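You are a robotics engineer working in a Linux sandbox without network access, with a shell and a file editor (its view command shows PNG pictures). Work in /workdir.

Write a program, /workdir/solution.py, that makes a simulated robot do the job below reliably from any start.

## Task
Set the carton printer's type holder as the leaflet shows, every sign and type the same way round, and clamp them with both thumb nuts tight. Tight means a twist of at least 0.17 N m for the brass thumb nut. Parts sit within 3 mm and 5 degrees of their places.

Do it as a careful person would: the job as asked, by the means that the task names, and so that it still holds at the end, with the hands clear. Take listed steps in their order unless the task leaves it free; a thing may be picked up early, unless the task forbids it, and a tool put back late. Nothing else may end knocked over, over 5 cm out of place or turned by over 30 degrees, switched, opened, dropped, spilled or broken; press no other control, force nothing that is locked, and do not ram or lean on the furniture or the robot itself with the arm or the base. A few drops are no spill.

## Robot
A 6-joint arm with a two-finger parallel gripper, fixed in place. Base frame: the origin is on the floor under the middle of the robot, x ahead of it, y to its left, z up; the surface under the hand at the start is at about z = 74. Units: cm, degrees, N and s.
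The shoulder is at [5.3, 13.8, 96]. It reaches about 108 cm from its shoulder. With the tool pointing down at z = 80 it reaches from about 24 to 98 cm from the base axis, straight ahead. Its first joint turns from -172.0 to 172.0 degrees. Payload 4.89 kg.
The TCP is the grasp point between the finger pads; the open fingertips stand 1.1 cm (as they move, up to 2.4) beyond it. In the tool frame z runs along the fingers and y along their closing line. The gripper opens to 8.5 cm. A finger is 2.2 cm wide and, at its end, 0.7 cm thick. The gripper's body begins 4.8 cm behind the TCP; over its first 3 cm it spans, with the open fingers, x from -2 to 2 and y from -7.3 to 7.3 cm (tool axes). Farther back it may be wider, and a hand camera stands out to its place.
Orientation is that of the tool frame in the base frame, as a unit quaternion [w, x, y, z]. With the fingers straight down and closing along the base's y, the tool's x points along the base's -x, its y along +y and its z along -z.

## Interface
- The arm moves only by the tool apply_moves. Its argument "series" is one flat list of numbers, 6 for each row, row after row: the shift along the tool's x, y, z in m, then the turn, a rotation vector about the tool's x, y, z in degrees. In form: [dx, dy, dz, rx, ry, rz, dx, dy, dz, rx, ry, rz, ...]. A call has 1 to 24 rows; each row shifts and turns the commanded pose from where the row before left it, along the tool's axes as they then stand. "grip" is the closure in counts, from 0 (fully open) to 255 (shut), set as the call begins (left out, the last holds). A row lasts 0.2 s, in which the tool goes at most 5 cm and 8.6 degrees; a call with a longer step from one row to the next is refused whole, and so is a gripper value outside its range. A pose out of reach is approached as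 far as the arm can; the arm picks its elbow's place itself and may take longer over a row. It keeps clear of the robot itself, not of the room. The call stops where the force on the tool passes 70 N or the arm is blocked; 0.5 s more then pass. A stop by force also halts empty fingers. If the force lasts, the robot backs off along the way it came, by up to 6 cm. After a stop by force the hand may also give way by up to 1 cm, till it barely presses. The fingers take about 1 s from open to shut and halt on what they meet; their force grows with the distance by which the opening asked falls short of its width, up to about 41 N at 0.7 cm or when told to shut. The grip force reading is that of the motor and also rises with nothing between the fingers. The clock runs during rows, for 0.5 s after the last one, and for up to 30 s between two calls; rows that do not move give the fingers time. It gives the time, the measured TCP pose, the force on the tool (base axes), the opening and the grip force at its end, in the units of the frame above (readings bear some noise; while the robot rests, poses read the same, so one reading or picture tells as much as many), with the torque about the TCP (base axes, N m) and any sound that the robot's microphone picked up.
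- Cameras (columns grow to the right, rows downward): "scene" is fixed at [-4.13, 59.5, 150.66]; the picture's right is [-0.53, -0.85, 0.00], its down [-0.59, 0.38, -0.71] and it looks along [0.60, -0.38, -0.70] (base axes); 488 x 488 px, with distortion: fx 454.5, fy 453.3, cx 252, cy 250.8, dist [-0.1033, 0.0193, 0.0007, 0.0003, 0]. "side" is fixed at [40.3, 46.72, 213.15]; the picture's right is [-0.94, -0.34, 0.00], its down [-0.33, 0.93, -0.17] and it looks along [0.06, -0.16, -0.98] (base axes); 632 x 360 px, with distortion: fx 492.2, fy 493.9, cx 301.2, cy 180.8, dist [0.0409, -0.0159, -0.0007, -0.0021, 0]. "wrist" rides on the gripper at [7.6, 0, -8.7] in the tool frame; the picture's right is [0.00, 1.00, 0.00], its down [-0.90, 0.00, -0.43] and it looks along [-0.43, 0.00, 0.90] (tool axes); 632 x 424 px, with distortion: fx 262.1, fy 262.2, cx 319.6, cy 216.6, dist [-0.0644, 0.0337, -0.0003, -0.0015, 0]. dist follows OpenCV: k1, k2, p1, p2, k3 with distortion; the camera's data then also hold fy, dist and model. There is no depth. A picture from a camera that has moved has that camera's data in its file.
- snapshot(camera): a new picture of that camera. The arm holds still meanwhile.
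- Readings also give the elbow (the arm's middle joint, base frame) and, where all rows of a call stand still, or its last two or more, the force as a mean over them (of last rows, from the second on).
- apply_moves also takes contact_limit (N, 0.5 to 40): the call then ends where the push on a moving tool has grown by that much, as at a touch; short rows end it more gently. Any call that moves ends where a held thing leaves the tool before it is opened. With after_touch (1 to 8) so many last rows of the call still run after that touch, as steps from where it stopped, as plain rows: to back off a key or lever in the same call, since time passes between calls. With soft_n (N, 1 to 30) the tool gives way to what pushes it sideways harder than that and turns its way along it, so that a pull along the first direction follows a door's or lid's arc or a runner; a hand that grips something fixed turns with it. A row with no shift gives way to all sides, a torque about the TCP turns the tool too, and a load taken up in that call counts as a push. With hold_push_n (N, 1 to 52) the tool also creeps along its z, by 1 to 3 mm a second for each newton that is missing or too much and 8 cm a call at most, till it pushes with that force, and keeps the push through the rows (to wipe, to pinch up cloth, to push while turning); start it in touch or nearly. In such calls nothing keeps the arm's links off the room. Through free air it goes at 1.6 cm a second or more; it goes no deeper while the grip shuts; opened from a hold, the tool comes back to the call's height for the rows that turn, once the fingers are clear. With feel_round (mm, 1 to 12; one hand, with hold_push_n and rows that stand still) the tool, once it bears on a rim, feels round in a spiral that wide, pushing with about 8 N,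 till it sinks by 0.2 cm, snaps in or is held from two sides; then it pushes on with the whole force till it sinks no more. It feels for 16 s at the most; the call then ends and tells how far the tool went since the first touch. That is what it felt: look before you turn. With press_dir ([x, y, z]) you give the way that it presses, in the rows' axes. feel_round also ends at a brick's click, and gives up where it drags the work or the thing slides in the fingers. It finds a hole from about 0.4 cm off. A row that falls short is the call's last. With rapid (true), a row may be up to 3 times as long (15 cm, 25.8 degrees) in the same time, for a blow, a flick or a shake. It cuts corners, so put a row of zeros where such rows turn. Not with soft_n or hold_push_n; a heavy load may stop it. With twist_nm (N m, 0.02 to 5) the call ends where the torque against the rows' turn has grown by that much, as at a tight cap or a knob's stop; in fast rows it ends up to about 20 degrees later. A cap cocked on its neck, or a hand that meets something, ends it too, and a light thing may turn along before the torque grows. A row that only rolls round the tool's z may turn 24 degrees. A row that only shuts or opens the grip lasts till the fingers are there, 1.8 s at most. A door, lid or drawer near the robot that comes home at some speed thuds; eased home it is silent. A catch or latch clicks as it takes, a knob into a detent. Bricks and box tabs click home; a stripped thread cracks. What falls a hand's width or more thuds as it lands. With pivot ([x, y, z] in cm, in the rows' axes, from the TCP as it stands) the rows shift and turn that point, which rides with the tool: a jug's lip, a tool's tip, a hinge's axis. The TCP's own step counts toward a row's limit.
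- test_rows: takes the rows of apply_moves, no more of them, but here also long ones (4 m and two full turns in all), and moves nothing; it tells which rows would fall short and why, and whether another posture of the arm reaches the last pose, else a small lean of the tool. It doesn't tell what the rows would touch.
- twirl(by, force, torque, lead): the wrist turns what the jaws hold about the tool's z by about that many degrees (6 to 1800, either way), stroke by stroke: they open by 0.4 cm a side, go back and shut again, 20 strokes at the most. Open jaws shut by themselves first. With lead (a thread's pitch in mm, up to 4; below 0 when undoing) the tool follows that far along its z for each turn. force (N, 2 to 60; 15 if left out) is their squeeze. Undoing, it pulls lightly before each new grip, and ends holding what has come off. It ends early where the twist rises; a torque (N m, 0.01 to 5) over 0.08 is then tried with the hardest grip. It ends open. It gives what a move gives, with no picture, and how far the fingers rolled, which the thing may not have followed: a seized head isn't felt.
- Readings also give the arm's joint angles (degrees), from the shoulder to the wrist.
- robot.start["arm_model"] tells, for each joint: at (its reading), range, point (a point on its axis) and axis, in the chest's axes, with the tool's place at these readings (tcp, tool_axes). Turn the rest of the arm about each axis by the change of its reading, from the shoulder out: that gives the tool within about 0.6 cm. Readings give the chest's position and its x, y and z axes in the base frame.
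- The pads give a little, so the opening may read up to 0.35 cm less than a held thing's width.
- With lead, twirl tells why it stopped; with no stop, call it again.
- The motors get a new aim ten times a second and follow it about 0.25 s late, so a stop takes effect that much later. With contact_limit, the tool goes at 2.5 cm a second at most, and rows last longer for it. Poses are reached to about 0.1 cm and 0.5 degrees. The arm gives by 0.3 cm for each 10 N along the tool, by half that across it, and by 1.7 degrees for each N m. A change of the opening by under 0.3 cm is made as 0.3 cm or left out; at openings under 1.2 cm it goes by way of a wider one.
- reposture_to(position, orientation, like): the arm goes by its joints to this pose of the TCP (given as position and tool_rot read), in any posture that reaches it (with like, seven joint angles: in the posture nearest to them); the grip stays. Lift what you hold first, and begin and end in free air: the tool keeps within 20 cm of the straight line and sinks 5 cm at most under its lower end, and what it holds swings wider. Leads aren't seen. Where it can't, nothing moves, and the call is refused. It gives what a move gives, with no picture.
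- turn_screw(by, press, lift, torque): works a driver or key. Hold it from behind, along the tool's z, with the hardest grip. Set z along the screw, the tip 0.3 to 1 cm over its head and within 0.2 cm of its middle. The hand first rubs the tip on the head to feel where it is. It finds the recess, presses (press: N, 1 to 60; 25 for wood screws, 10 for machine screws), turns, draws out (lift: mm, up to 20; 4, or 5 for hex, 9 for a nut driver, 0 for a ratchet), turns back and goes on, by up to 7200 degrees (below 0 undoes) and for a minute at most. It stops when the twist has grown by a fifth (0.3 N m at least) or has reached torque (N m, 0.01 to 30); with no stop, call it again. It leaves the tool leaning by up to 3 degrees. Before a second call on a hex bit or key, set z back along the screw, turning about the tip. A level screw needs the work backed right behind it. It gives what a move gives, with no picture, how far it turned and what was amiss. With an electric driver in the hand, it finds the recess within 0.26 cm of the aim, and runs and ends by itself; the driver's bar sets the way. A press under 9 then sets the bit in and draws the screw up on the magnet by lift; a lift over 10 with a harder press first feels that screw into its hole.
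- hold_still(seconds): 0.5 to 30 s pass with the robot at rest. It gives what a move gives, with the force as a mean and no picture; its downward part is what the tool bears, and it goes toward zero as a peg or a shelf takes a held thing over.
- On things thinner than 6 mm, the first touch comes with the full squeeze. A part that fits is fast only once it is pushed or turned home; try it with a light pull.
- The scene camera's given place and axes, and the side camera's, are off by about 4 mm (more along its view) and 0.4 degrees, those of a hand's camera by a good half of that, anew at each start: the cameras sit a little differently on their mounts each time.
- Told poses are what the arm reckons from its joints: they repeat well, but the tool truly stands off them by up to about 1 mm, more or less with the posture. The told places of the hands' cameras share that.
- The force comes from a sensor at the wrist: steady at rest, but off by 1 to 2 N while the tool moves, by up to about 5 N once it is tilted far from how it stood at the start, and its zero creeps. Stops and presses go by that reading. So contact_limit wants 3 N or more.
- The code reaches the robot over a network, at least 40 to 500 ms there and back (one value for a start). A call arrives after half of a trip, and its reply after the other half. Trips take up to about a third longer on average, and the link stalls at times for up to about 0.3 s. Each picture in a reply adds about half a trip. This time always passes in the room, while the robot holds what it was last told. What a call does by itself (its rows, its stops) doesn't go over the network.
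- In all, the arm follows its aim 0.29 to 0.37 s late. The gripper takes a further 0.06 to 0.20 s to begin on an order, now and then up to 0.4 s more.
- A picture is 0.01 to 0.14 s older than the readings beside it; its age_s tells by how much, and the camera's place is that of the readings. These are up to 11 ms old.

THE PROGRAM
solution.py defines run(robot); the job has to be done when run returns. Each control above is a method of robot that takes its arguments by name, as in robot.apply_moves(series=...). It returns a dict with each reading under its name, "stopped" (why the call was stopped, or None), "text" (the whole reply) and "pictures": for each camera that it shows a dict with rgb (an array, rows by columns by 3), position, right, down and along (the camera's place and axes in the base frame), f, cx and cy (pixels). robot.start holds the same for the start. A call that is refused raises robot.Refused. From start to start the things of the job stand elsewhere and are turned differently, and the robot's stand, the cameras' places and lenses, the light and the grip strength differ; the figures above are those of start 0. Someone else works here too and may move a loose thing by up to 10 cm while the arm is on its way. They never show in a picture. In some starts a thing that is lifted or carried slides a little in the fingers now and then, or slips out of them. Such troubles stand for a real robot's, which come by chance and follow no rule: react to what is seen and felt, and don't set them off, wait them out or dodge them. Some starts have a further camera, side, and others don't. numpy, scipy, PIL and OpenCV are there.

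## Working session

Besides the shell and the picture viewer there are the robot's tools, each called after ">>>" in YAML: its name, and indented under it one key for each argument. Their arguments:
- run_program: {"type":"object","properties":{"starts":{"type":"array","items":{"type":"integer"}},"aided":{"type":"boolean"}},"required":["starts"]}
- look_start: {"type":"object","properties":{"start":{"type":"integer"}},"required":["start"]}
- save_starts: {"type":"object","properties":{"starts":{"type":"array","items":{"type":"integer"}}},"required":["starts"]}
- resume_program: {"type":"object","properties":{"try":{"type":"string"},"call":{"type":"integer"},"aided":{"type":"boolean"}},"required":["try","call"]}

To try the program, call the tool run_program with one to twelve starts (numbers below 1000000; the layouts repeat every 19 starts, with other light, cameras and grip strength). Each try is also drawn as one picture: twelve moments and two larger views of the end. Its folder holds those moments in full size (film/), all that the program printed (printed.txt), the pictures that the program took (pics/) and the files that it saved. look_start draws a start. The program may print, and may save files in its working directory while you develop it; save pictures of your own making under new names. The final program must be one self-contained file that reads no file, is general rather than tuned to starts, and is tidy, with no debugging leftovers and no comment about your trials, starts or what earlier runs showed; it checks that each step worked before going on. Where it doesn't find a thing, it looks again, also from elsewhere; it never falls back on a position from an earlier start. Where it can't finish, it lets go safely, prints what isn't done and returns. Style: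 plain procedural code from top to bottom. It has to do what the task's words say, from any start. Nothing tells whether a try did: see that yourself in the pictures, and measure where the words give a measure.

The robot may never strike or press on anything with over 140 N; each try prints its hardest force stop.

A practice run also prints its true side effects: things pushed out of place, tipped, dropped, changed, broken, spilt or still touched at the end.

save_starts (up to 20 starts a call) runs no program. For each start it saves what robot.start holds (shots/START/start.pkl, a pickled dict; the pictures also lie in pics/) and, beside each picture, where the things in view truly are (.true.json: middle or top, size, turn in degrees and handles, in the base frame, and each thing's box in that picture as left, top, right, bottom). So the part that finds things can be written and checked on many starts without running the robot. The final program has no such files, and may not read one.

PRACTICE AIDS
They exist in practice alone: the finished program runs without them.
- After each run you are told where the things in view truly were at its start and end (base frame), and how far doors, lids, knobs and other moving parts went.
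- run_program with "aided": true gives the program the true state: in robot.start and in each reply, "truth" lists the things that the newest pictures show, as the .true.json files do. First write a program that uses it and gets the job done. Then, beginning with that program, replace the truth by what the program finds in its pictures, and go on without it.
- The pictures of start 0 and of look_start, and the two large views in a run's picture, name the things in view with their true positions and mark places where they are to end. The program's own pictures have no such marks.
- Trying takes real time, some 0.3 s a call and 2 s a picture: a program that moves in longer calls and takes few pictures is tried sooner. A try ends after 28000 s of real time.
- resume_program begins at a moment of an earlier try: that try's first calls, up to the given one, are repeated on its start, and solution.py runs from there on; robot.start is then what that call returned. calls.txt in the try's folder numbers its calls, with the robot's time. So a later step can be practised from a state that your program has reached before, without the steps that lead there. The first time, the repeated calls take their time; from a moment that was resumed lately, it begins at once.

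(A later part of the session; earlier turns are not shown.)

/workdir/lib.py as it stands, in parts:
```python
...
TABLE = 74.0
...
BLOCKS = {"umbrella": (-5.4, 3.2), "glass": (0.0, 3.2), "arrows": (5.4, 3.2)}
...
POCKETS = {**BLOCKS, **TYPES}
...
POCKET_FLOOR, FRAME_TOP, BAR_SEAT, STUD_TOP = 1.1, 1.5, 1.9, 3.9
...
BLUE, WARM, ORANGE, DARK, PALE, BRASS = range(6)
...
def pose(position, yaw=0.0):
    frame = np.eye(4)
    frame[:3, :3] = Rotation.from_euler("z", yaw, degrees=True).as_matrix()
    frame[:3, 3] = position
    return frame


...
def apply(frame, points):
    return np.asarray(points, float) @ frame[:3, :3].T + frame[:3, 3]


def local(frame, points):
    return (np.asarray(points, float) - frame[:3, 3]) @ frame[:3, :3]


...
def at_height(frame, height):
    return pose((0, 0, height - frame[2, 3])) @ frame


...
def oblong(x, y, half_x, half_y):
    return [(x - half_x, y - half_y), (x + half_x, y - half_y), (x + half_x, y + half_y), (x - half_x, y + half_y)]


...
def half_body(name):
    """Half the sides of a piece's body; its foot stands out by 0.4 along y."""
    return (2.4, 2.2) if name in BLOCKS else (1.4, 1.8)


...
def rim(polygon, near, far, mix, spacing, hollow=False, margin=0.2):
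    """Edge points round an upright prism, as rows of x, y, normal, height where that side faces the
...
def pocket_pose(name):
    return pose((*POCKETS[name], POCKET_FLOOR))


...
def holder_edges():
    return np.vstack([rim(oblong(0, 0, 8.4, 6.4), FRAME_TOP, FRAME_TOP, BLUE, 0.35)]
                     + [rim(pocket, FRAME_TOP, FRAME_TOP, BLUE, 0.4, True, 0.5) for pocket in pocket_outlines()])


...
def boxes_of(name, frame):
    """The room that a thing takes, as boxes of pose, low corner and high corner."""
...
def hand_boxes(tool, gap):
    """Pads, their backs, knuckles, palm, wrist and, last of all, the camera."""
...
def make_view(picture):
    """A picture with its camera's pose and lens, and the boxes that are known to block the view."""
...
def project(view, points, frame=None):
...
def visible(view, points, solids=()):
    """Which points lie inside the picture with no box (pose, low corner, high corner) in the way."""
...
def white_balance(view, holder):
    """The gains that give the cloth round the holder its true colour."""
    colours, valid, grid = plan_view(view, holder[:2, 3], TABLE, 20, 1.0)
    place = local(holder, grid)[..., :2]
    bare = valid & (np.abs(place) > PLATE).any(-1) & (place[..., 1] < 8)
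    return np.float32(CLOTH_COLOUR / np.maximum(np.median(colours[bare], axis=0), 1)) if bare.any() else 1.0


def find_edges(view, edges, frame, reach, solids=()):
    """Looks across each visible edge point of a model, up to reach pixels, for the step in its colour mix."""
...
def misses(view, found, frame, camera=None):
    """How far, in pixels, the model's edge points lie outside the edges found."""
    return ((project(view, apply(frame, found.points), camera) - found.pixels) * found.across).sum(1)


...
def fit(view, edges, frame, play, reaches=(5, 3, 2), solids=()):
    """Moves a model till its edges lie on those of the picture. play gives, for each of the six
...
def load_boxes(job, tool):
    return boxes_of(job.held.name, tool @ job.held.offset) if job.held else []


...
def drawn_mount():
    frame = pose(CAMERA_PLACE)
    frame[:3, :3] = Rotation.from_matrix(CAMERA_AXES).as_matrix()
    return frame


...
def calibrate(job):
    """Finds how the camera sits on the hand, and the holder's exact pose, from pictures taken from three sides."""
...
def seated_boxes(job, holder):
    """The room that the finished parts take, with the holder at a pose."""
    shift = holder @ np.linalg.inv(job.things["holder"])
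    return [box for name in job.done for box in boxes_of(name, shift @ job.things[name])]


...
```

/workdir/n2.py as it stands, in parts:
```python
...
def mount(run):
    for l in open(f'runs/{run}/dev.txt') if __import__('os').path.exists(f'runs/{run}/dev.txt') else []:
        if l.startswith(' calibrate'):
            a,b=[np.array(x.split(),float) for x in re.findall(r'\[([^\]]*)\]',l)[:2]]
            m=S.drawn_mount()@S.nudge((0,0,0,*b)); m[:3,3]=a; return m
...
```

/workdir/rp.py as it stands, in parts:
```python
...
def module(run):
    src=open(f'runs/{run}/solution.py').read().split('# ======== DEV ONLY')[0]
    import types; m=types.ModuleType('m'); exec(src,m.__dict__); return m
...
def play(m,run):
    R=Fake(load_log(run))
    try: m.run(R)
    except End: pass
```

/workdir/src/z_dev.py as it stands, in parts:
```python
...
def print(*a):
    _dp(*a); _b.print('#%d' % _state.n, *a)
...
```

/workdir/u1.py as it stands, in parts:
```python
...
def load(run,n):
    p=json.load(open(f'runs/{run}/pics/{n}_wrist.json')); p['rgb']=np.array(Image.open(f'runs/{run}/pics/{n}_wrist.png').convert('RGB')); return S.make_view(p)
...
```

```bash
cd /workdir && ls runs/034_start119 runs/034_start119/pics | head -60; sed -n 1,90p runs/034_start119/calls.txt | cut -c1-220; cat rp.py | head -40
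```

```text
runs/034_start119:
calls.txt
film
film.png
pics
printed.txt
solution.py

runs/034_start119/pics:
000_scene.json
000_scene.png
000_side.json
000_side.png
000_wrist.json
000_wrist.png
001_scene.json
001_scene.png
004_wrist.json
004_wrist.png
016_wrist.json
016_wrist.png
018_wrist.json
018_wrist.png
021_wrist.json
021_wrist.png
023_wrist.json
023_wrist.png
026_wrist.json
026_wrist.png
029_wrist.json
029_wrist.png
033_wrist.json
033_wrist.png
038_wrist.json
038_wrist.png
042_wrist.json
042_wrist.png
045_wrist.json
045_wrist.png
057_wrist.json
057_wrist.png
059_wrist.json
059_wrist.png
063_wrist.json
063_wrist.png
066_wrist.json
066_wrist.png
068_wrist.json
068_wrist.png
071_wrist.json
071_wrist.png
075_wrist.json
075_wrist.png
086_wrist.json
086_wrist.png
088_wrist.json
088_wrist.png
091_wrist.json
091_wrist.png
093_wrist.json
1 0.1 s snapshot
2 2.0 s apply_moves
3 4.4 s apply_moves
4 4.4 s snapshot
5 7.5 s apply_moves
6 11.1 s apply_moves
7 16.6 s apply_moves
8 21.6 s apply_moves
9 23.1 s apply_moves
10 25.2 s apply_moves
11 27.1 s apply_moves
12 27.2 s snapshot
13 30.9 s apply_moves
14 31.0 s snapshot
15 34.7 s apply_moves
16 34.8 s snapshot
17 38.9 s apply_moves
18 39.0 s snapshot
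19 45.7 s apply_moves
20 45.8 s snapshot
21 52.7 s apply_moves
22 52.8 s snapshot
23 57.8 s apply_moves
24 60.0 s apply_moves
25 60.0 s snapshot
26 62.1 s apply_moves
27 64.8 s apply_moves
28 66.9 s apply_moves
29 67.0 s snapshot
30 68.7 s apply_moves
31 72.5 s apply_moves
32 72.6 s snapshot
33 75.0 s apply_moves
34 77.3 s apply_moves
35 77.3 s snapshot
36 80.3 s apply_moves
37 90.2 s apply_moves
38 94.8 s apply_moves
39 96.2 s apply_moves
40 97.7 s apply_moves
41 99.0 s apply_moves
42 102.5 s apply_moves
43 102.6 s snapshot
44 106.2 s apply_moves
45 106.3 s snapshot
46 108.5 s apply_moves
47 112.8 s apply_moves
48 113.0 s snapshot
49 116.4 s apply_moves
50 116.5 s snapshot
51 119.9 s apply_moves
52 120.0 s snapshot
53 123.4 s apply_moves
54 123.5 s snapshot
55 130.5 s apply_moves
56 133.5 s apply_moves
57 133.7 s snapshot
58 136.1 s apply_moves
59 138.8 s apply_moves
60 140.5 s apply_moves
61 142.2 s apply_moves
62 143.7 s apply_moves
63 145.0 s apply_moves
64 146.3 s apply_moves
65 149.2 s apply_moves
66 149.3 s snapshot
67 152.7 s apply_moves
68 152.8 s snapshot
69 156.3 s apply_moves
70 156.4 s snapshot
71 159.9 s apply_moves
72 159.9 s snapshot
73 167.3 s apply_moves
74 169.0 s apply_moves
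75 169.2 s snapshot
76 171.6 s apply_moves
77 174.3 s apply_moves
78 176.5 s apply_moves
79 176.6 s snapshot
80 178.3 s apply_moves
81 183.9 s apply_moves
82 183.9 s snapshot
83 186.2 s apply_moves
84 188.5 s apply_moves
85 188.6 s snapshot
86 193.3 s apply_moves
87 194.6 s apply_moves
88 195.9 s apply_moves
89 197.0 s apply_moves
90 197.1 s snapshot
"""Replays a run's log through the run's own solution.py; hooks may look at the state."""
import pickle,importlib.util,sys,io,contextlib,numpy as np
np.set_printoptions(suppress=True,precision=2,linewidth=200)
def load_log(run):
    L=[]
    with open(f'runs/{run}/log.pkl','rb') as f:
        while True:
            try: L.append(pickle.load(f))
            except EOFError: return L
class End(Exception): pass
class Fake:
    class Refused(Exception): pass
    def __init__(s,L): s.L=L; s.start=L[0][2]; s.n=0; s.truth=[]
    def __getattr__(s,k):
        def f(**a):
            s.n+=1
            if s.n>=len(s.L): raise End
            kk,aa,r=s.L[s.n]; assert kk==k,(s.n,kk,k)
            if r.get('truth'): s.truth=r['truth']
            return r
        return f
def module(run):
    src=open(f'runs/{run}/solution.py').read().split('# ======== DEV ONLY')[0]
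    import types; m=types.ModuleType('m'); exec(src,m.__dict__); return m
def hook(m,name,after):
    g=getattr(m,name)
    def f(*a,**k):
        r=g(*a,**k); after(r,*a,**k); return r
    f.__name__=name; setattr(m,name,f)
def play(m,run):
    R=Fake(load_log(run))
    try: m.run(R)
    except End: pass
```

View /workdir/runs/034_start119/film.png

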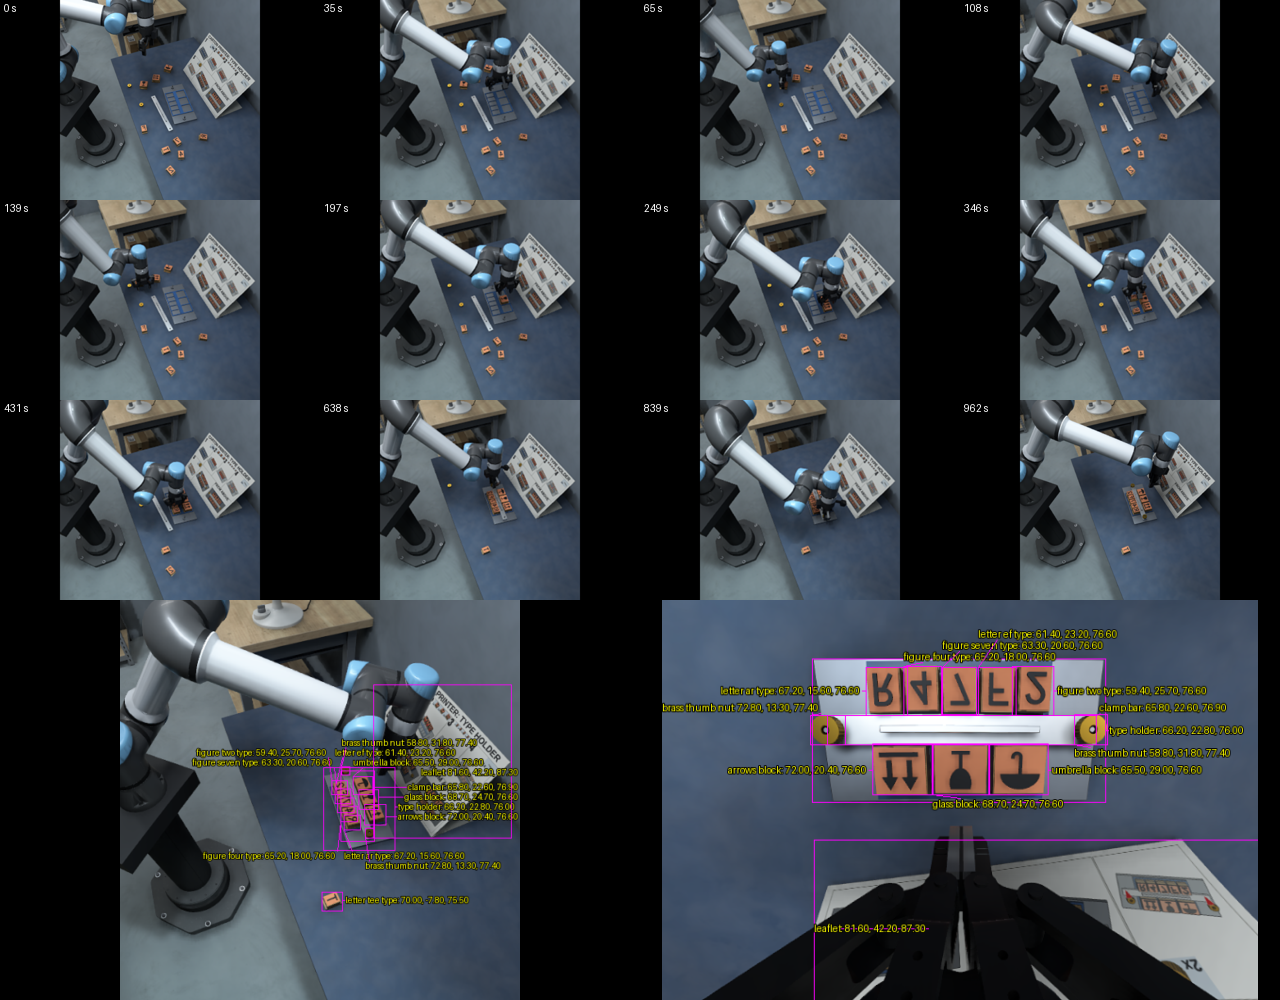

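```bash
cd /workdir && python - <<'E'
import cv2,glob,numpy as np
rows=[]
for s in (119,123):
    f=sorted(glob.glob(f'runs/034_start{s}/pics/*wrist.png'))
    print([x[-13:-10] for x in f[:24]])
    ims=[cv2.imread(x) for x in f[10:14]]
    for im,x in zip(ims,f[10:14]): cv2.putText(im,x[-13:-10],(5,20),0,0.7,(0,255,255),2)
    rows.append(np.vstack([np.hstack(ims[:2]),np.hstack(ims[2:])]))
    cv2.imwrite(f'/tmp/false_{s}.png',rows[-1])
E
sed -n 25,70p runs/034_start123/calls.txt | tr '\n' ';'
```

```text
['000', '004', '016', '018', '021', '023', '026', '029', '033', '038', '042', '045', '057', '059', '063', '066', '068', '071', '075', '086', '088', '091', '093', '097']
['000', '004', '017', '019', '022', '024', '027', '030', '034', '039', '043', '046', '052', '062', '067', '071', '074', '080', '089', '094', '098', '101', '111', '113']
25 63.0 s snapshot;26 65.2 s apply_moves;27 68.0 s apply_moves;28 70.0 s apply_moves;29 70.2 s snapshot;30 72.0 s apply_moves;31 76.8 s apply_moves;32 77.0 s snapshot;33 78.6 s apply_moves;34 81.0 s apply_moves;35 81.2 s snapshot;36 84.5 s apply_moves;37 85.7 s apply_moves;38 87.1 s apply_moves;39 88.3 s apply_moves;40 88.5 s snapshot;41 90.5 s apply_moves;42 91.7 s apply_moves;43 95.8 s apply_moves;44 97.0 s apply_moves;45 98.9 s apply_moves;46 102.1 s apply_moves;47 102.3 s snapshot;48 104.5 s apply_moves;49 107.3 s apply_moves;50 109.5 s apply_moves;51 109.7 s snapshot;52 111.7 s apply_moves;53 117.4 s apply_moves;54 117.6 s snapshot;55 119.1 s apply_moves;56 121.5 s apply_moves;57 121.7 s snapshot;58 125.3 s apply_moves;59 126.7 s apply_moves;60 128.1 s apply_moves;61 129.3 s apply_moves;62 129.5 s snapshot;63 131.5 s apply_moves;64 132.7 s apply_moves;65 136.8 s apply_moves;66 138.0 s apply_moves;67 140.0 s apply_moves;68 142.8 s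 apply_moves;69 143.0 s snapshot;70 145.3 s apply_moves;
```

View /tmp/false_119.png

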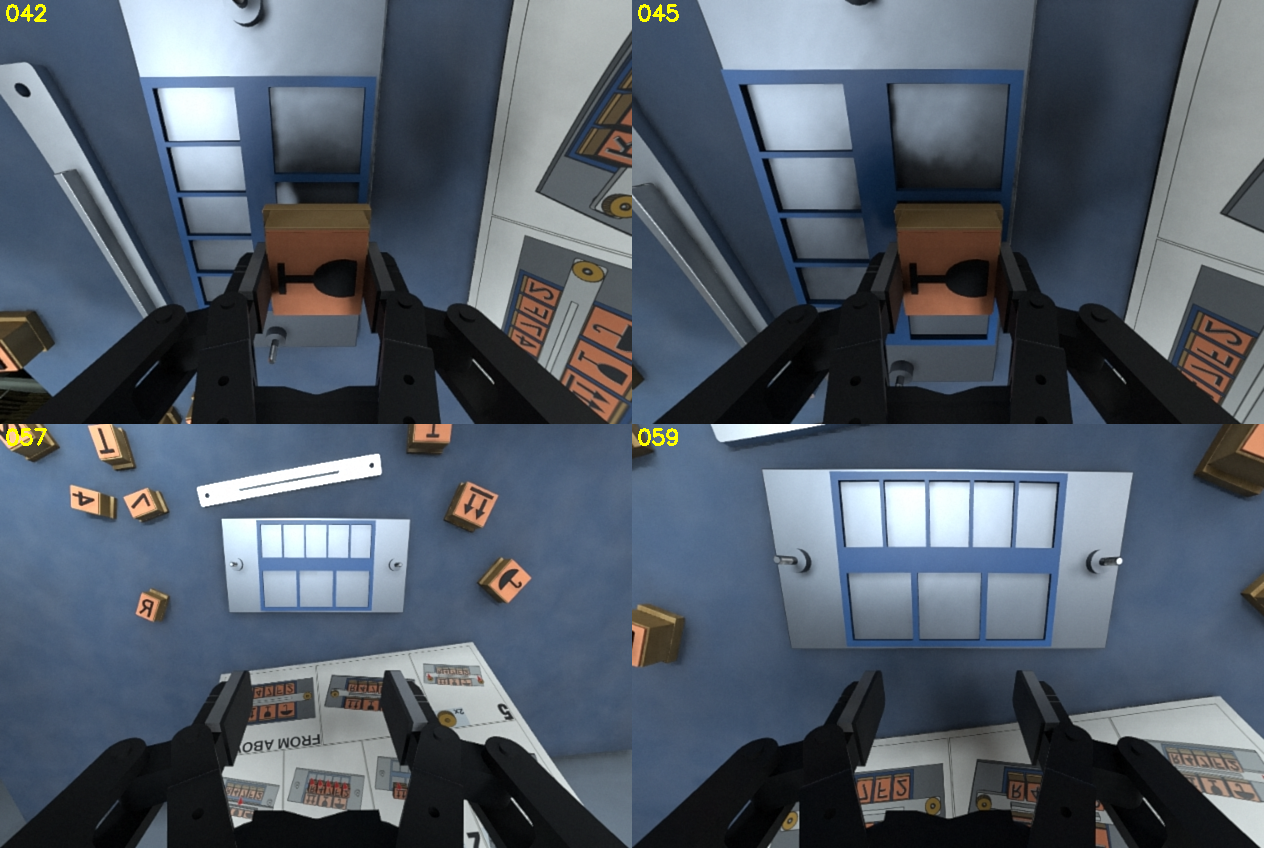

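View /tmp/false_123.png

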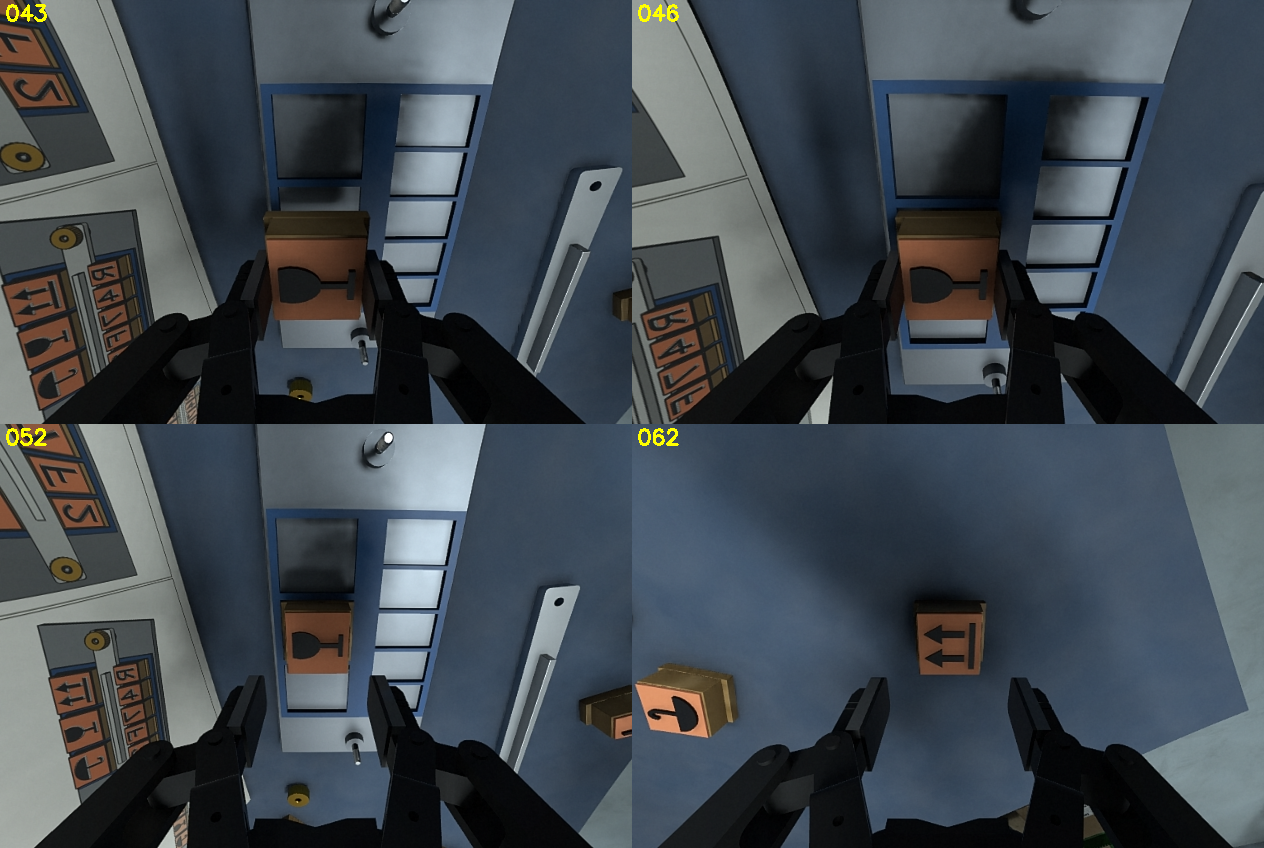

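```bash
cd /workdir && export OMP_NUM_THREADS=1 && cat runs/034_start119/pics/045_wrist.json; cat runs/034_start119/pics/004_wrist.json | head -c 600; echo; sed -n 70,400p runs/034_start123/calls.txt | awk '{printf "%s%s ", $1, substr($4,1,1)}'; ls runs/034_start123/pics/*wrist.png | sed 's/.*\///; s/_wrist.png//' | tr '\n' ' '
```

```text
{"position": [64.12, 30.73, 87.87], "right": [0.7968, 0.6042, -0.0011], "down": [0.5466, -0.72, 0.4275], "along": [0.2574, -0.3413, -0.904], "f": 262.1, "cx": 319.6, "cy": 216.6, "fy": 262.2, "dist": [-0.0644, 0.0337, -0.0003, -0.0015, 0], "model": "radial", "age_s": 0.109}{"position": [66.48, 21.47, 114.87], "right": [-0.5872, 0.8095, 0.0022], "down": [0.7813, 0.566, 0.2632], "along": [0.2118, 0.1562, -0.9647], "f": 262.1, "cx": 319.6, "cy": 216.6, "fy": 262.2, "dist": [-0.0644, 0.0337, -0.0003, -0.0015, 0], "model": "radial", "age_s": 0.107}
70a 71a 72a 73s 74a 75a 76s 77a 78a 79s 80a 81a 82a 83a 84a 85a 86a 87s 88a 89s 90a 91a 92s 93a 94s 95a 96s 97a 98s 99a 100a 101s 102a 103a 104a 105s 106a 107a 108s 109a 110a 111s 112a 113a 114a 115a 116a 117s 118a 119a 120a 121a 122a 123a 124s 125a 126a 127a 128s 129a 130a 131s 132a 133a 134s 135a 136s 137a 138a 139a 140a 141a 142s 143a 144a 145a 146a 147a 148a 149s 150a 151a 152a 153s 154a 155a 156s 157a 158a 159s 160a 161a 162a 163a 164a 165s 166a 167a 168a 169a 170a 171a 172s 173a 174a 175a 176s 177a 178a 179s 180a 181a 182s 183a 184a 185a 186a 187a 188s 189a 190a 191a 192a 193a 194a 195s 196a 197a 198a 199s 200a 201a 202s 203a 204a 205s 206a 207a 208a 209a 210a 211s 212a 213a 214a 215a 216a 217a 218s 219a 220a 221a 222a 223a 224a 225a 226a 227s 228a 229s 230a 231s 232a 233s 234a 235a 236s 237a 238a 239a 240s 241a 242a 243a 244s 245a 246a 247s 248a 249a 250a 251a 252a 253s 254a 255a 256a 257a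 258a 259s 260a 261a 262s 263a 264a 265a 266s 267a 268a 269s 270a 271a 272s 273a 274a 275s 276a 277a 278a 279a 280a 281a 282a 283a 284a 285s 286a 287a 288a 289s 290a 291a 292s 293a 294a 295s 296a 297a 298t 299t 300t 301a 302a 303a 304a 305a 306a 307a 308a 309a 310a 311a 312a 313a 314a 315a 316a 317a 318a 319a 320a 321a 322a 323a 324a 325a 326a 327a 328a 329a 330a 331a 332a 333a 334a 335a 336a 337s 338a 339a 340a 341s 342a 343a 344s 345a 346a 347s 348a 349a 350t 351t 352t 353a 354a 355a 356a 357a 358a 359a 360a 361a 362a 363a 364a 365a 366a 367a 368a 369a 370a 371a 372a 373a 374a 375a 376a 377a 378a 379a 380a 381a 382a 383a 384a 385a 386a 387s 000 004 017 019 022 024 027 030 034 039 043 046 052 062 067 071 074 080 089 094 098 101 111 113 117 119 121 124 127 132 135 139 146 154 158 162 165 167 174 181 186 189 192 199 207 211 214 218 224 232 236 239 243 249 257 266 269 271 273 276 280 285 288 294 301 304 308 311 314 318 328 333 336 339 384 389 392 395 438 
```

```bash
cd /workdir && export OMP_NUM_THREADS=1 && python - <<'E'
import cv2,glob,numpy as np
f=sorted(glob.glob('runs/034_start123/pics/*wrist.png'))
f=[x for x in f if 70<int(x[-13:-10])<140]
ims=[cv2.resize(cv2.imread(x),None,fx=.5,fy=.5,interpolation=cv2.INTER_AREA) for x in f]
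for im,x in zip(ims,f): cv2.putText(im,x[-13:-10],(5,20),0,0.7,(0,255,255),2)
while len(ims)%4: ims.append(ims[0]*0)
cv2.imwrite('/tmp/s123.png',np.vstack([np.hstack(ims[i:i+4]) for i in range(0,len(ims),4)]))
E
```

```text
(no output)
```

View /tmp/s123.png

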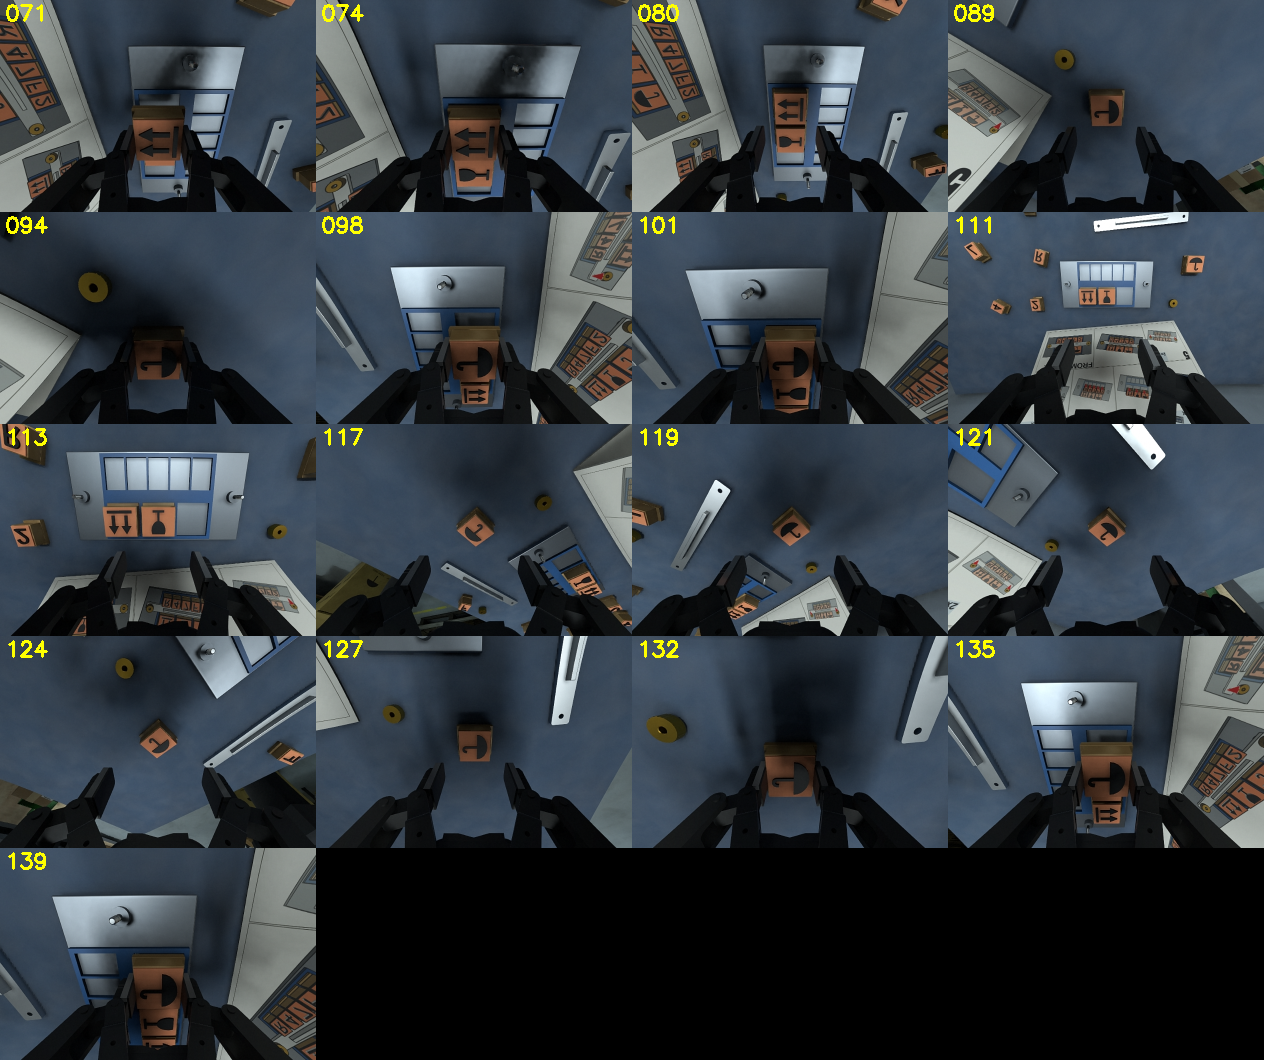

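```bash
cd /workdir && export OMP_NUM_THREADS=1 && ls runs | grep -E '^0(2[6-9]|3)' | tr '\n' ' '; nproc; cat > fh_collect.py <<'E'
import sys,pickle,copy,io,contextlib,numpy as np
import rp
from multiprocessing import Pool
def one(run):
    m=rp.module(run); out=[]
    g=m.follow_holder
    def f(job,view):
        holder=job.things['holder']
        out.append(dict(view=copy.deepcopy(view),holder=holder.copy(),solids=m.load_boxes(job,view.tool)+m.seated_boxes(job,holder),name=job.held.name,done=set(job.done),zero=getattr(job,'zero',None),run=run))
        out[-1]['view'].rgb=out[-1]['view'].rgb.astype(np.float16)
        return g(job,view)
    m.follow_holder=f
    with contextlib.redirect_stdout(io.StringIO()):
        try: rp.play(m,run)
        except AssertionError as e: sys.stderr.write('diverged %s %s\n'%(run,e))
    pickle.dump(out,open('/tmp/fh_%s.pkl'%run,'wb')); return run,len(out)
if __name__=='__main__':
    with Pool(4) as p:
        for r in p.imap_unordered(one,sys.argv[1:]): print(r,flush=True)
E
timeout 560 python fh_collect.py 033_start112 033_start57 033_start58
```

```text
026_start47 027_start100 027_start101 027_start102 027_start103 027_start104 027_start105 028_start106 028_start107 028_start108 028_start109 028_start110 028_start111 029_start111 029_start112 029_start113 029_start114 029_start115 029_start116 030_start112 031_start112 031_start50 031_start51 031_start52 031_start53 031_start54 031_start55 031_start56 032_start54 033_start112 033_start57 033_start58 034_start117 034_start118 034_start119 034_start120 034_start121 034_start122 034_start123 1
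('033_start58', 25)
('033_start57', 25)
('033_start112', 28)
```

```bash
cd /workdir && export OMP_NUM_THREADS=1 && cat > fh_view.py <<'E'
import pickle,glob,numpy as np,cv2
from lib import *
np.set_printoptions(suppress=True,precision=2,linewidth=200)
C=sum((pickle.load(open(f,'rb')) for f in sorted(glob.glob('/tmp/fh_033*.pkl'))),[])
R=[]
for c in C:
    v=c['view']; v.rgb=v.rgb.astype(np.float32)
    fr,q=fit(v,holder_edges(),c['holder'],(0.07,0.07,0,0,0,0.15),(4,2),c['solids'])
    R.append((q,fr,c))
R.sort(key=lambda r:r[0])
ims=[]
for q,fr,c in R[:4]:
    v=c['view']; found=find_edges(v,holder_edges(),fr,2,c['solids']); e=misses(v,found,fr)
    print(c['run'],c['name'],'q%.2f'%q,len(found.tried),len(e),np.percentile(e,[5,25,50,75,95]))
    im=cv2.resize(np.clip(v.rgb[...,::-1],0,255).astype(np.uint8),None,fx=2,fy=2,interpolation=cv2.INTER_CUBIC)
    E=holder_edges(); P=apply(fr,E[:,[0,1,4]]); ok=visible(v,P,c['solids'])
    for p in project(v,P[ok]): cv2.circle(im,tuple(np.int32(p*2+.5)),2,(0,255,255),-1)
    for p,x in zip(project(v,apply(fr,found.points)),e-np.median(e)): cv2.circle(im,tuple(np.int32(p*2+.5)),2,(0,255,0) if abs(x)<.88 else (0,0,255) if x>0 else (255,0,255),-1)
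    ims.append(im[60:660,310:950])
cv2.imwrite('/tmp/fh.png',np.vstack([np.hstack(ims[:2]),np.hstack(ims[2:])]))
E
python fh_view.py
```

```text
033_start112 one nut q0.29 34 14 [-2.1  -2.05 -1.82 -1.31 -0.94]
033_start112 one nut q0.32 34 25 [-1.83 -1.12 -0.96 -0.87 -0.68]
033_start58 2 q0.47 89 63 [-2.08 -1.93 -1.65  0.51  1.04]
033_start57 one nut q0.48 45 37 [-2.04 -1.11 -0.96 -0.83 -0.71]
```

View /tmp/fh.png

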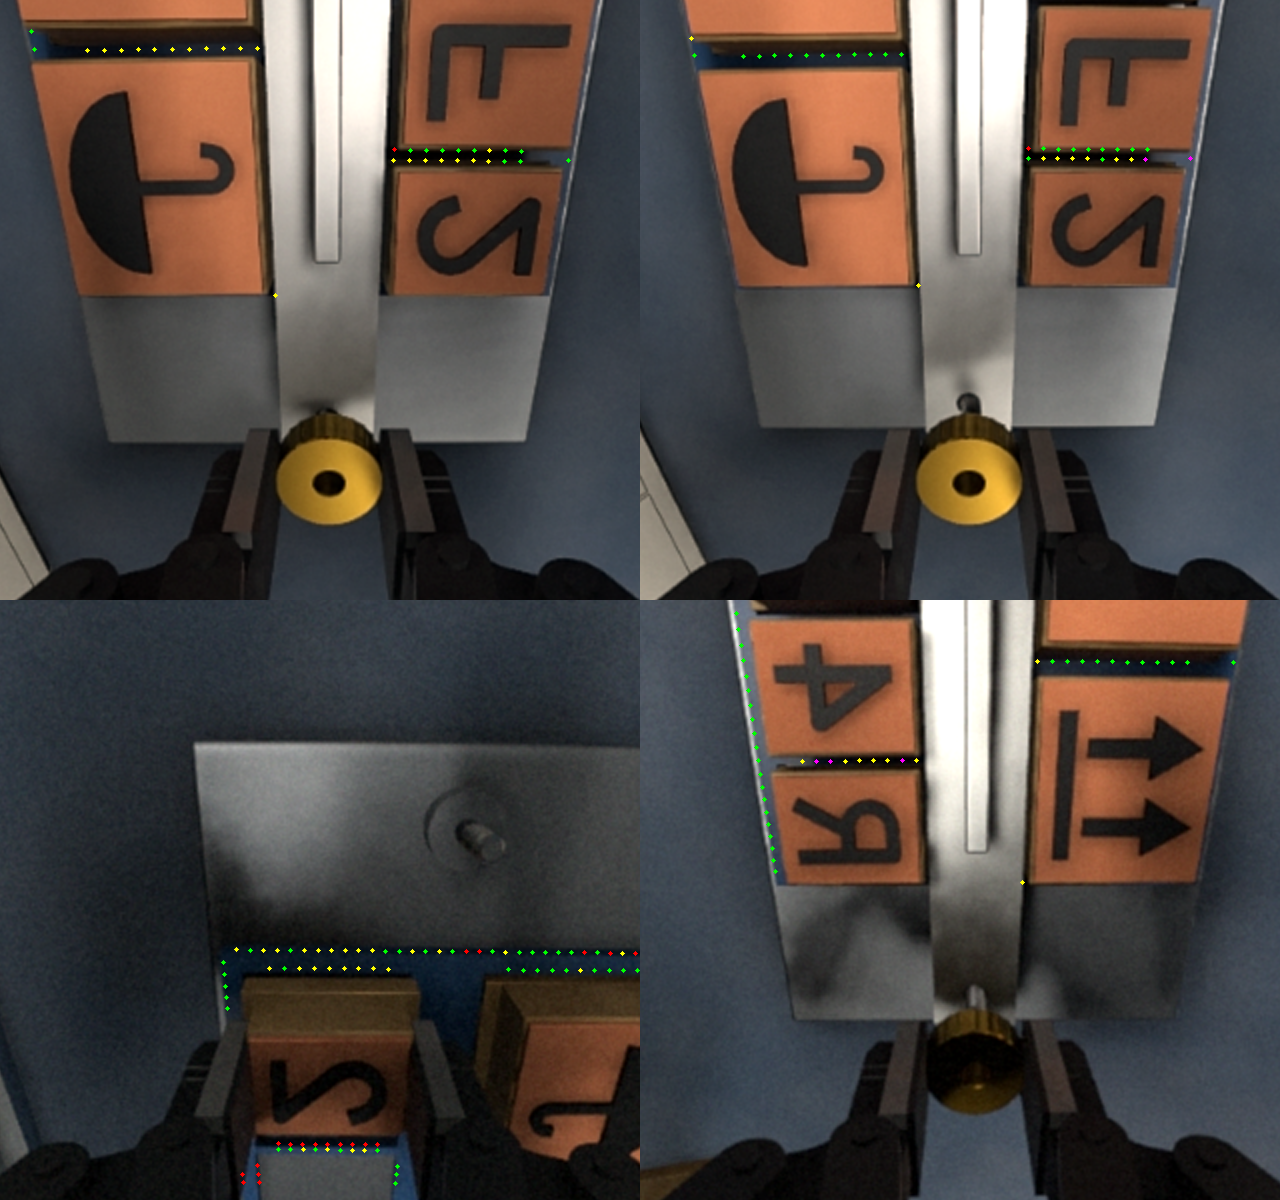

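```bash
cd /workdir && export OMP_NUM_THREADS=1 && cat > fh_off.py <<'E'
import json,pickle,numpy as np,cv2,lib
from PIL import Image
from lib import *
np.set_printoptions(suppress=True,precision=2,linewidth=200)
def pic(run,n):
    d=json.load(open(f'runs/{run}/pics/{n:03d}_wrist.json')); d['rgb']=np.array(Image.open(f'runs/{run}/pics/{n:03d}_wrist.png').convert('RGB')); return d
def getview(job,run,n,gap):
    v=make_view(pic(run,n)); v.rgb*=job.gains
    v.tool=v.frame@np.linalg.inv(drawn_mount())
    v.frame=v.tool@(drawn_mount() if job.mount is None else job.mount)
    v.solids=hand_boxes(v.tool,gap)[:-1]; return v
def setup(run,first,cal,xy,yaw):
    job=SimpleNamespace(gains=1.0,mount=None,things={},done=set(),held=None,shoulder=np.array([5.3,13.8,96]))
    v=getview(job,run,first,8.5); h=pose((*xy,TABLE),yaw)
    job.gains=white_balance(v,h); v.rgb*=job.gains
    job.things['holder']=at_height(fit(v,holder_edges(),h,(0.4,0.4,0.2,0,0,2),(4,3,2))[0],TABLE)
    it=iter(cal); lib.travel=lambda *a:None; lib.look=lambda j:getview(j,run,next(it),8.5); lib.winding=lambda *a:(0,99)
    calibrate(job); return job
def case(job,run,n,name,done):
    v=getview(job,run,n,4.4); h=job.things['holder']
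    job.done=set(done)
    for d in done: job.things[d]=h@pocket_pose(d)
    fr=min([h@pose((*POCKETS[name],z)) for z in (2.0,)],key=lambda f:0)
    solids=boxes_of(name,fr)+seated_boxes(job,h)
    return dict(view=v,holder=h,solids=solids,name=name,done=set(done),run=run+str(n))
def draw(c,fr):
    v=c['view']; found=find_edges(v,holder_edges(),fr,2,c['solids']); e=misses(v,found,fr)
    print(c['run'],c['name'],len(found.tried),len(e),np.percentile(e,[5,25,50,75,95]))
    im=cv2.resize(np.clip(v.rgb[...,::-1],0,255).astype(np.uint8),None,fx=2,fy=2,interpolation=cv2.INTER_CUBIC)
    E=holder_edges(); P=apply(fr,E[:,[0,1,4]]); ok=visible(v,P,c['solids'])
    for p in project(v,P[ok]): cv2.circle(im,tuple(np.int32(p*2+.5)),2,(0,255,255),-1)
    for p,x in zip(project(v,apply(fr,found.points)),e-np.median(e)): cv2.circle(im,tuple(np.int32(p*2+.5)),2,(0,255,0) if abs(x)<.88 else (0,0,255) if x>0 else (255,0,255),-1)
    return im[100:760,170:810]
def cases():
    j=setup('034_start119',4,(16,18,21),(66.2,22.8),-53); print(j.mount[:3,3],j.things['holder'][:3,3])
    C=[case(j,'034_start119',45,'glass',[])]
    j=setup('034_start123',4,(17,19,22),(60.4,38.8),-47); print(j.mount[:3,3],j.things['holder'][:3,3])
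    return C+[case(j,'034_start123',n,'umbrella',['glass','arrows']) for n in (101,139)]+[case(j,'034_start123',46,'glass',[])]
if __name__=='__main__':
    ims=[]
    for c in cases():
        fr,q=fit(c['view'],holder_edges(),c['holder'],(0.07,0.07,0,0,0,0.15),(4,2),c['solids']); print('q',q,local(c['holder'],fr[:3,3]))
        ims.append(draw(c,fr))
    cv2.imwrite('/tmp/fh.png',np.vstack([np.hstack(ims[:2]),np.hstack(ims[2:])]))
E
python fh_off.py
```

```text
[ 7.5   0.07 -8.98] [66.1  22.78 74.  ]
[ 7.87  0.15 -8.98] [60.43 38.69 74.  ]
q 0.5333333333333333 [ 0.02 -0.02  0.  ]
034_start11945 glass 240 174 [-1.79 -1.47 -0.94 -0.27  1.48]
q 0.4392523364485981 [ 0.03 -0.04  0.  ]
034_start123101 umbrella 108 76 [-2.   -1.88 -1.69 -0.98  1.22]
q 0.6324786324786325 [ 0.05 -0.03  0.  ]
034_start123139 umbrella 117 103 [-2.   -1.88 -1.79 -1.31  1.11]
q 0.6613545816733067 [-0.06 -0.03  0.  ]
034_start12346 glass 251 241 [-1.85 -1.52 -1.08 -0.07  1.06]
```

View /tmp/fh.png

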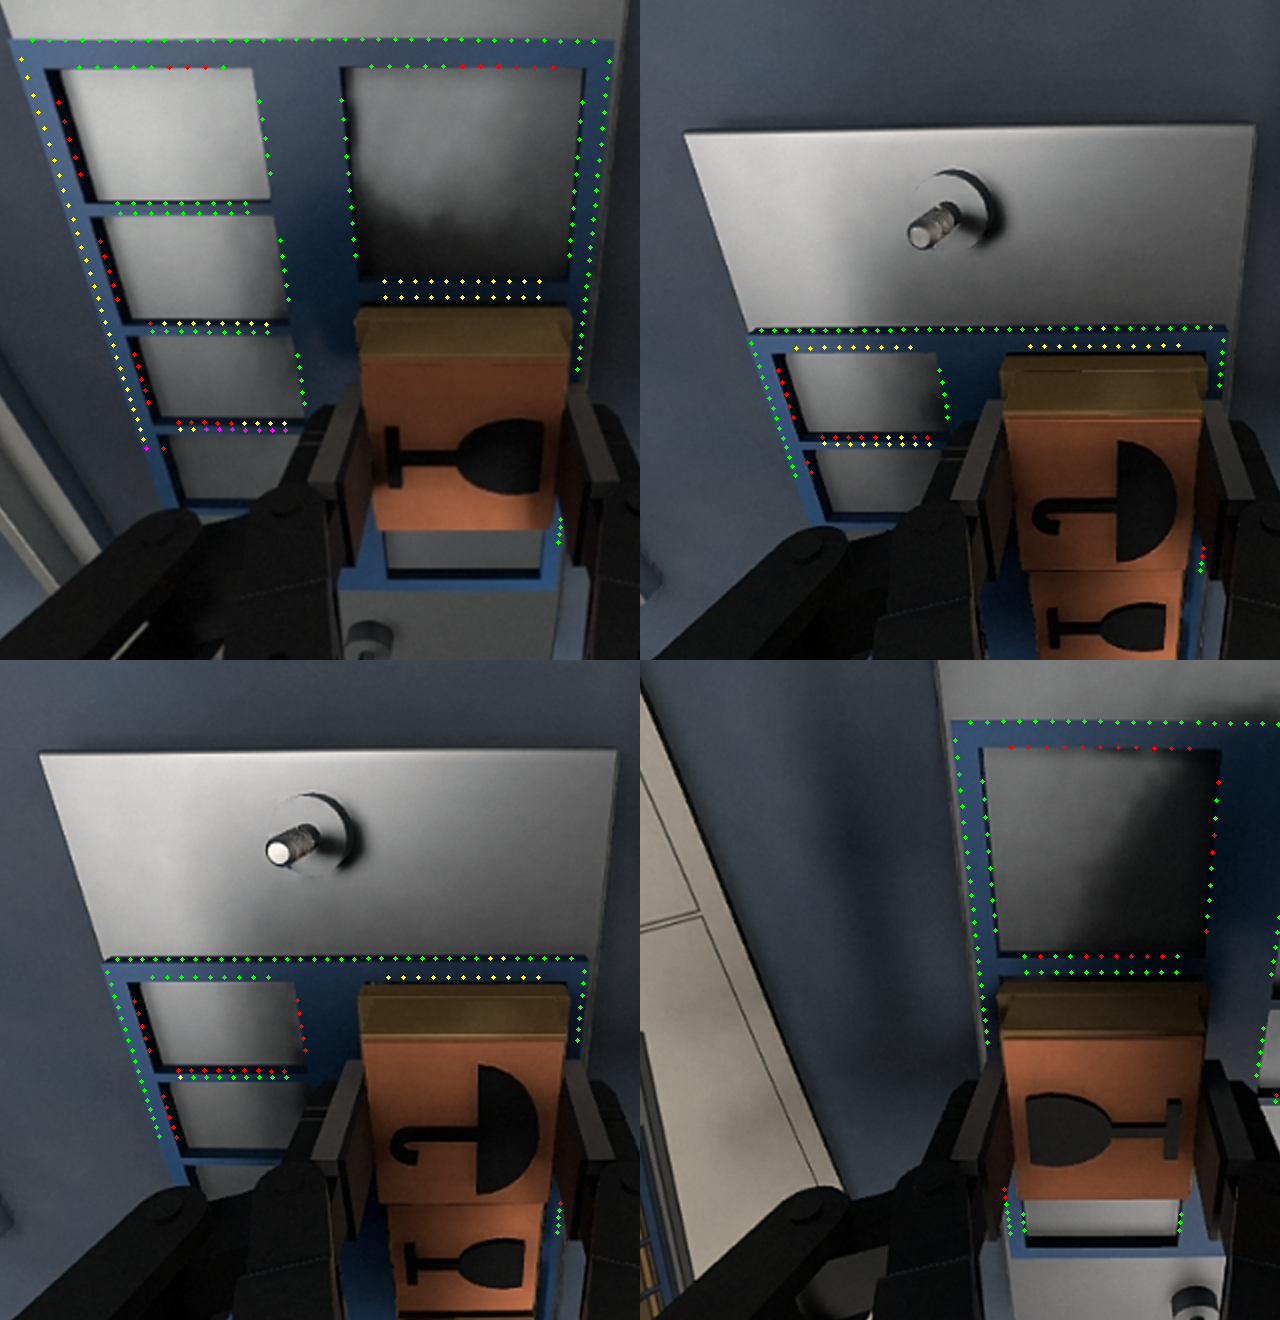

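```bash
cd /workdir && export OMP_NUM_THREADS=1 && timeout 575 python fh_collect.py 031_start50 031_start51 031_start52 031_start53 031_start54 031_start55 031_start56
```

```text
('031_start52', 24)
('031_start50', 28)
('031_start51', 24)
('031_start53', 26)
('031_start54', 24)
('031_start55', 29)
('031_start56', 23)
```

```bash
cd /workdir && export OMP_NUM_THREADS=1 && cat > fh_geo.py <<'E'
import pickle,glob,numpy as np,cv2,lib
from lib import *
np.set_printoptions(suppress=True,precision=3,linewidth=200)
C=sum((pickle.load(open(f,'rb')) for f in sorted(glob.glob('/tmp/fh_03*.pkl'))),[])
C=[c for c in C if len(c['done'])<=3]
for c in C: c['view'].rgb=c['view'].rgb.astype(np.float32)
def model(g):
    ox,oy,bx,by,tx,ty=g; T=FRAME_TOP
    P=[oblong(*POCKETS[n],half_body(n)[0]+(bx if n in BLOCKS else tx),half_body(n)[1]+(by if n in BLOCKS else ty)) for n in POCKETS]
    parts=[rim(oblong(0,0,ox,oy),T,T,BLUE,0.35)]+[rim(p,T,T,BLUE,0.4,True,0.5) for p in P]
    E=np.vstack(parts); kind=np.concatenate([np.full(len(p),0 if i==0 else 1 if i<4 else 2) for i,p in enumerate(parts)])*2+(np.abs(E[:,3])>.5)
    return E,kind
g=np.array([8.4,6.4,.08,.48,.08,.48])
for it in range(3):
    E,kind=model(g); rows=[]; M=[]
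    for c in C:
        v=c['view']; fr,q=fit(v,E,c['holder'],(0.1,0.1,0.1,0,0,0.3),(4,4),c['solids'])
        M.append(local(c['holder'],fr[:3,3]))
        f=find_edges(v,E,fr,4,c['solids']); e=misses(v,f,fr)
        idx=np.array([np.argmin(np.linalg.norm(E[:,:2]-p[:2],axis=1)) for p in f.points])
        n=np.column_stack([E[idx,2:4],np.zeros(len(idx))])
        s=((project(v,apply(fr,f.points+0.05*n))-project(v,apply(fr,f.points)))*f.across).sum(1)/0.05
        facing=((local(fr,v.frame[:3,3])[:2]-E[idx,:2])*E[idx,2:4]).sum(1)>0
        rows.append(np.column_stack([kind[idx],facing,-e/s,s]))
    R=np.vstack(rows); print('g',g,'pose med',np.median(M,0))
    for k in range(6):
        a=[R[(R[:,0]==k)&(R[:,1]==fa)] for fa in (0,1)]
        print('  kind',k,[(len(x),np.percentile(x[:,2],[25,50,75]) if len(x) else None) for x in a])
        g[k]+=np.median(R[R[:,0]==k,2])*(1 if k<2 else -1)
print(g)
E
python fh_geo.py
```

```text
g [8.4  6.4  0.08 0.48 0.08 0.48] pose med [ 0.006 -0.02   0.079]
  kind 0 [(1080, array([0.005, 0.012, 0.02 ])), (1295, array([0.027, 0.041, 0.056]))]
  kind 1 [(4349, array([0.024, 0.033, 0.042])), (0, None)]
  kind 2 [(949, array([0.031, 0.049, 0.075])), (737, array([0.02 , 0.037, 0.076]))]
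  kind 3 [(277, array([0.046, 0.058, 0.071])), (1207, array([0.031, 0.047, 0.073]))]
  kind 4 [(2600, array([0.021, 0.033, 0.049])), (2653, array([0.024, 0.042, 0.069]))]
  kind 5 [(1006, array([0.009, 0.019, 0.028])), (1682, array([0.012, 0.026, 0.04 ]))]
g [8.426 6.433 0.035 0.43  0.044 0.458] pose med [ 0.007 -0.021  0.079]
  kind 0 [(1099, array([-0.022, -0.015, -0.007])), (1332, array([-0.003,  0.01 ,  0.026]))]
  kind 1 [(4336, array([-0.009, -0.   ,  0.009])), (0, None)]
  kind 2 [(921, array([-0.008,  0.01 ,  0.043])), (674, array([-0.023, -0.004,  0.029]))]
  kind 3 [(180, array([0.004, 0.013, 0.028])), (987, array([-0.017, -0.004,  0.015]))]
  kind 4 [(2622, array([-0.014, -0.002,  0.015])), (2624, array([-0.012,  0.006,  0.034]))]
  kind 5 [(1014, array([-0.014, -0.004,  0.005])), (1686, array([-0.009,  0.004,  0.017]))]
g [8.422 6.433 0.03  0.431 0.043 0.457] pose med [ 0.006 -0.021  0.081]
  kind 0 [(1104, array([-0.021, -0.014, -0.006])), (1332, array([-0.002,  0.011,  0.026]))]
  kind 1 [(4338, array([-0.009, -0.   ,  0.009])), (0, None)]
  kind 2 [(919, array([-0.01 ,  0.009,  0.041])), (664, array([-0.027, -0.008,  0.021]))]
  kind 3 [(180, array([0.003, 0.013, 0.027])), (988, array([-0.017, -0.004,  0.015]))]
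  kind 4 [(2622, array([-0.014, -0.002,  0.015])), (2624, array([-0.013,  0.005,  0.033]))]
  kind 5 [(1015, array([-0.014, -0.004,  0.005])), (1687, array([-0.009,  0.004,  0.017]))]
[8.419 6.432 0.029 0.431 0.043 0.457]
```

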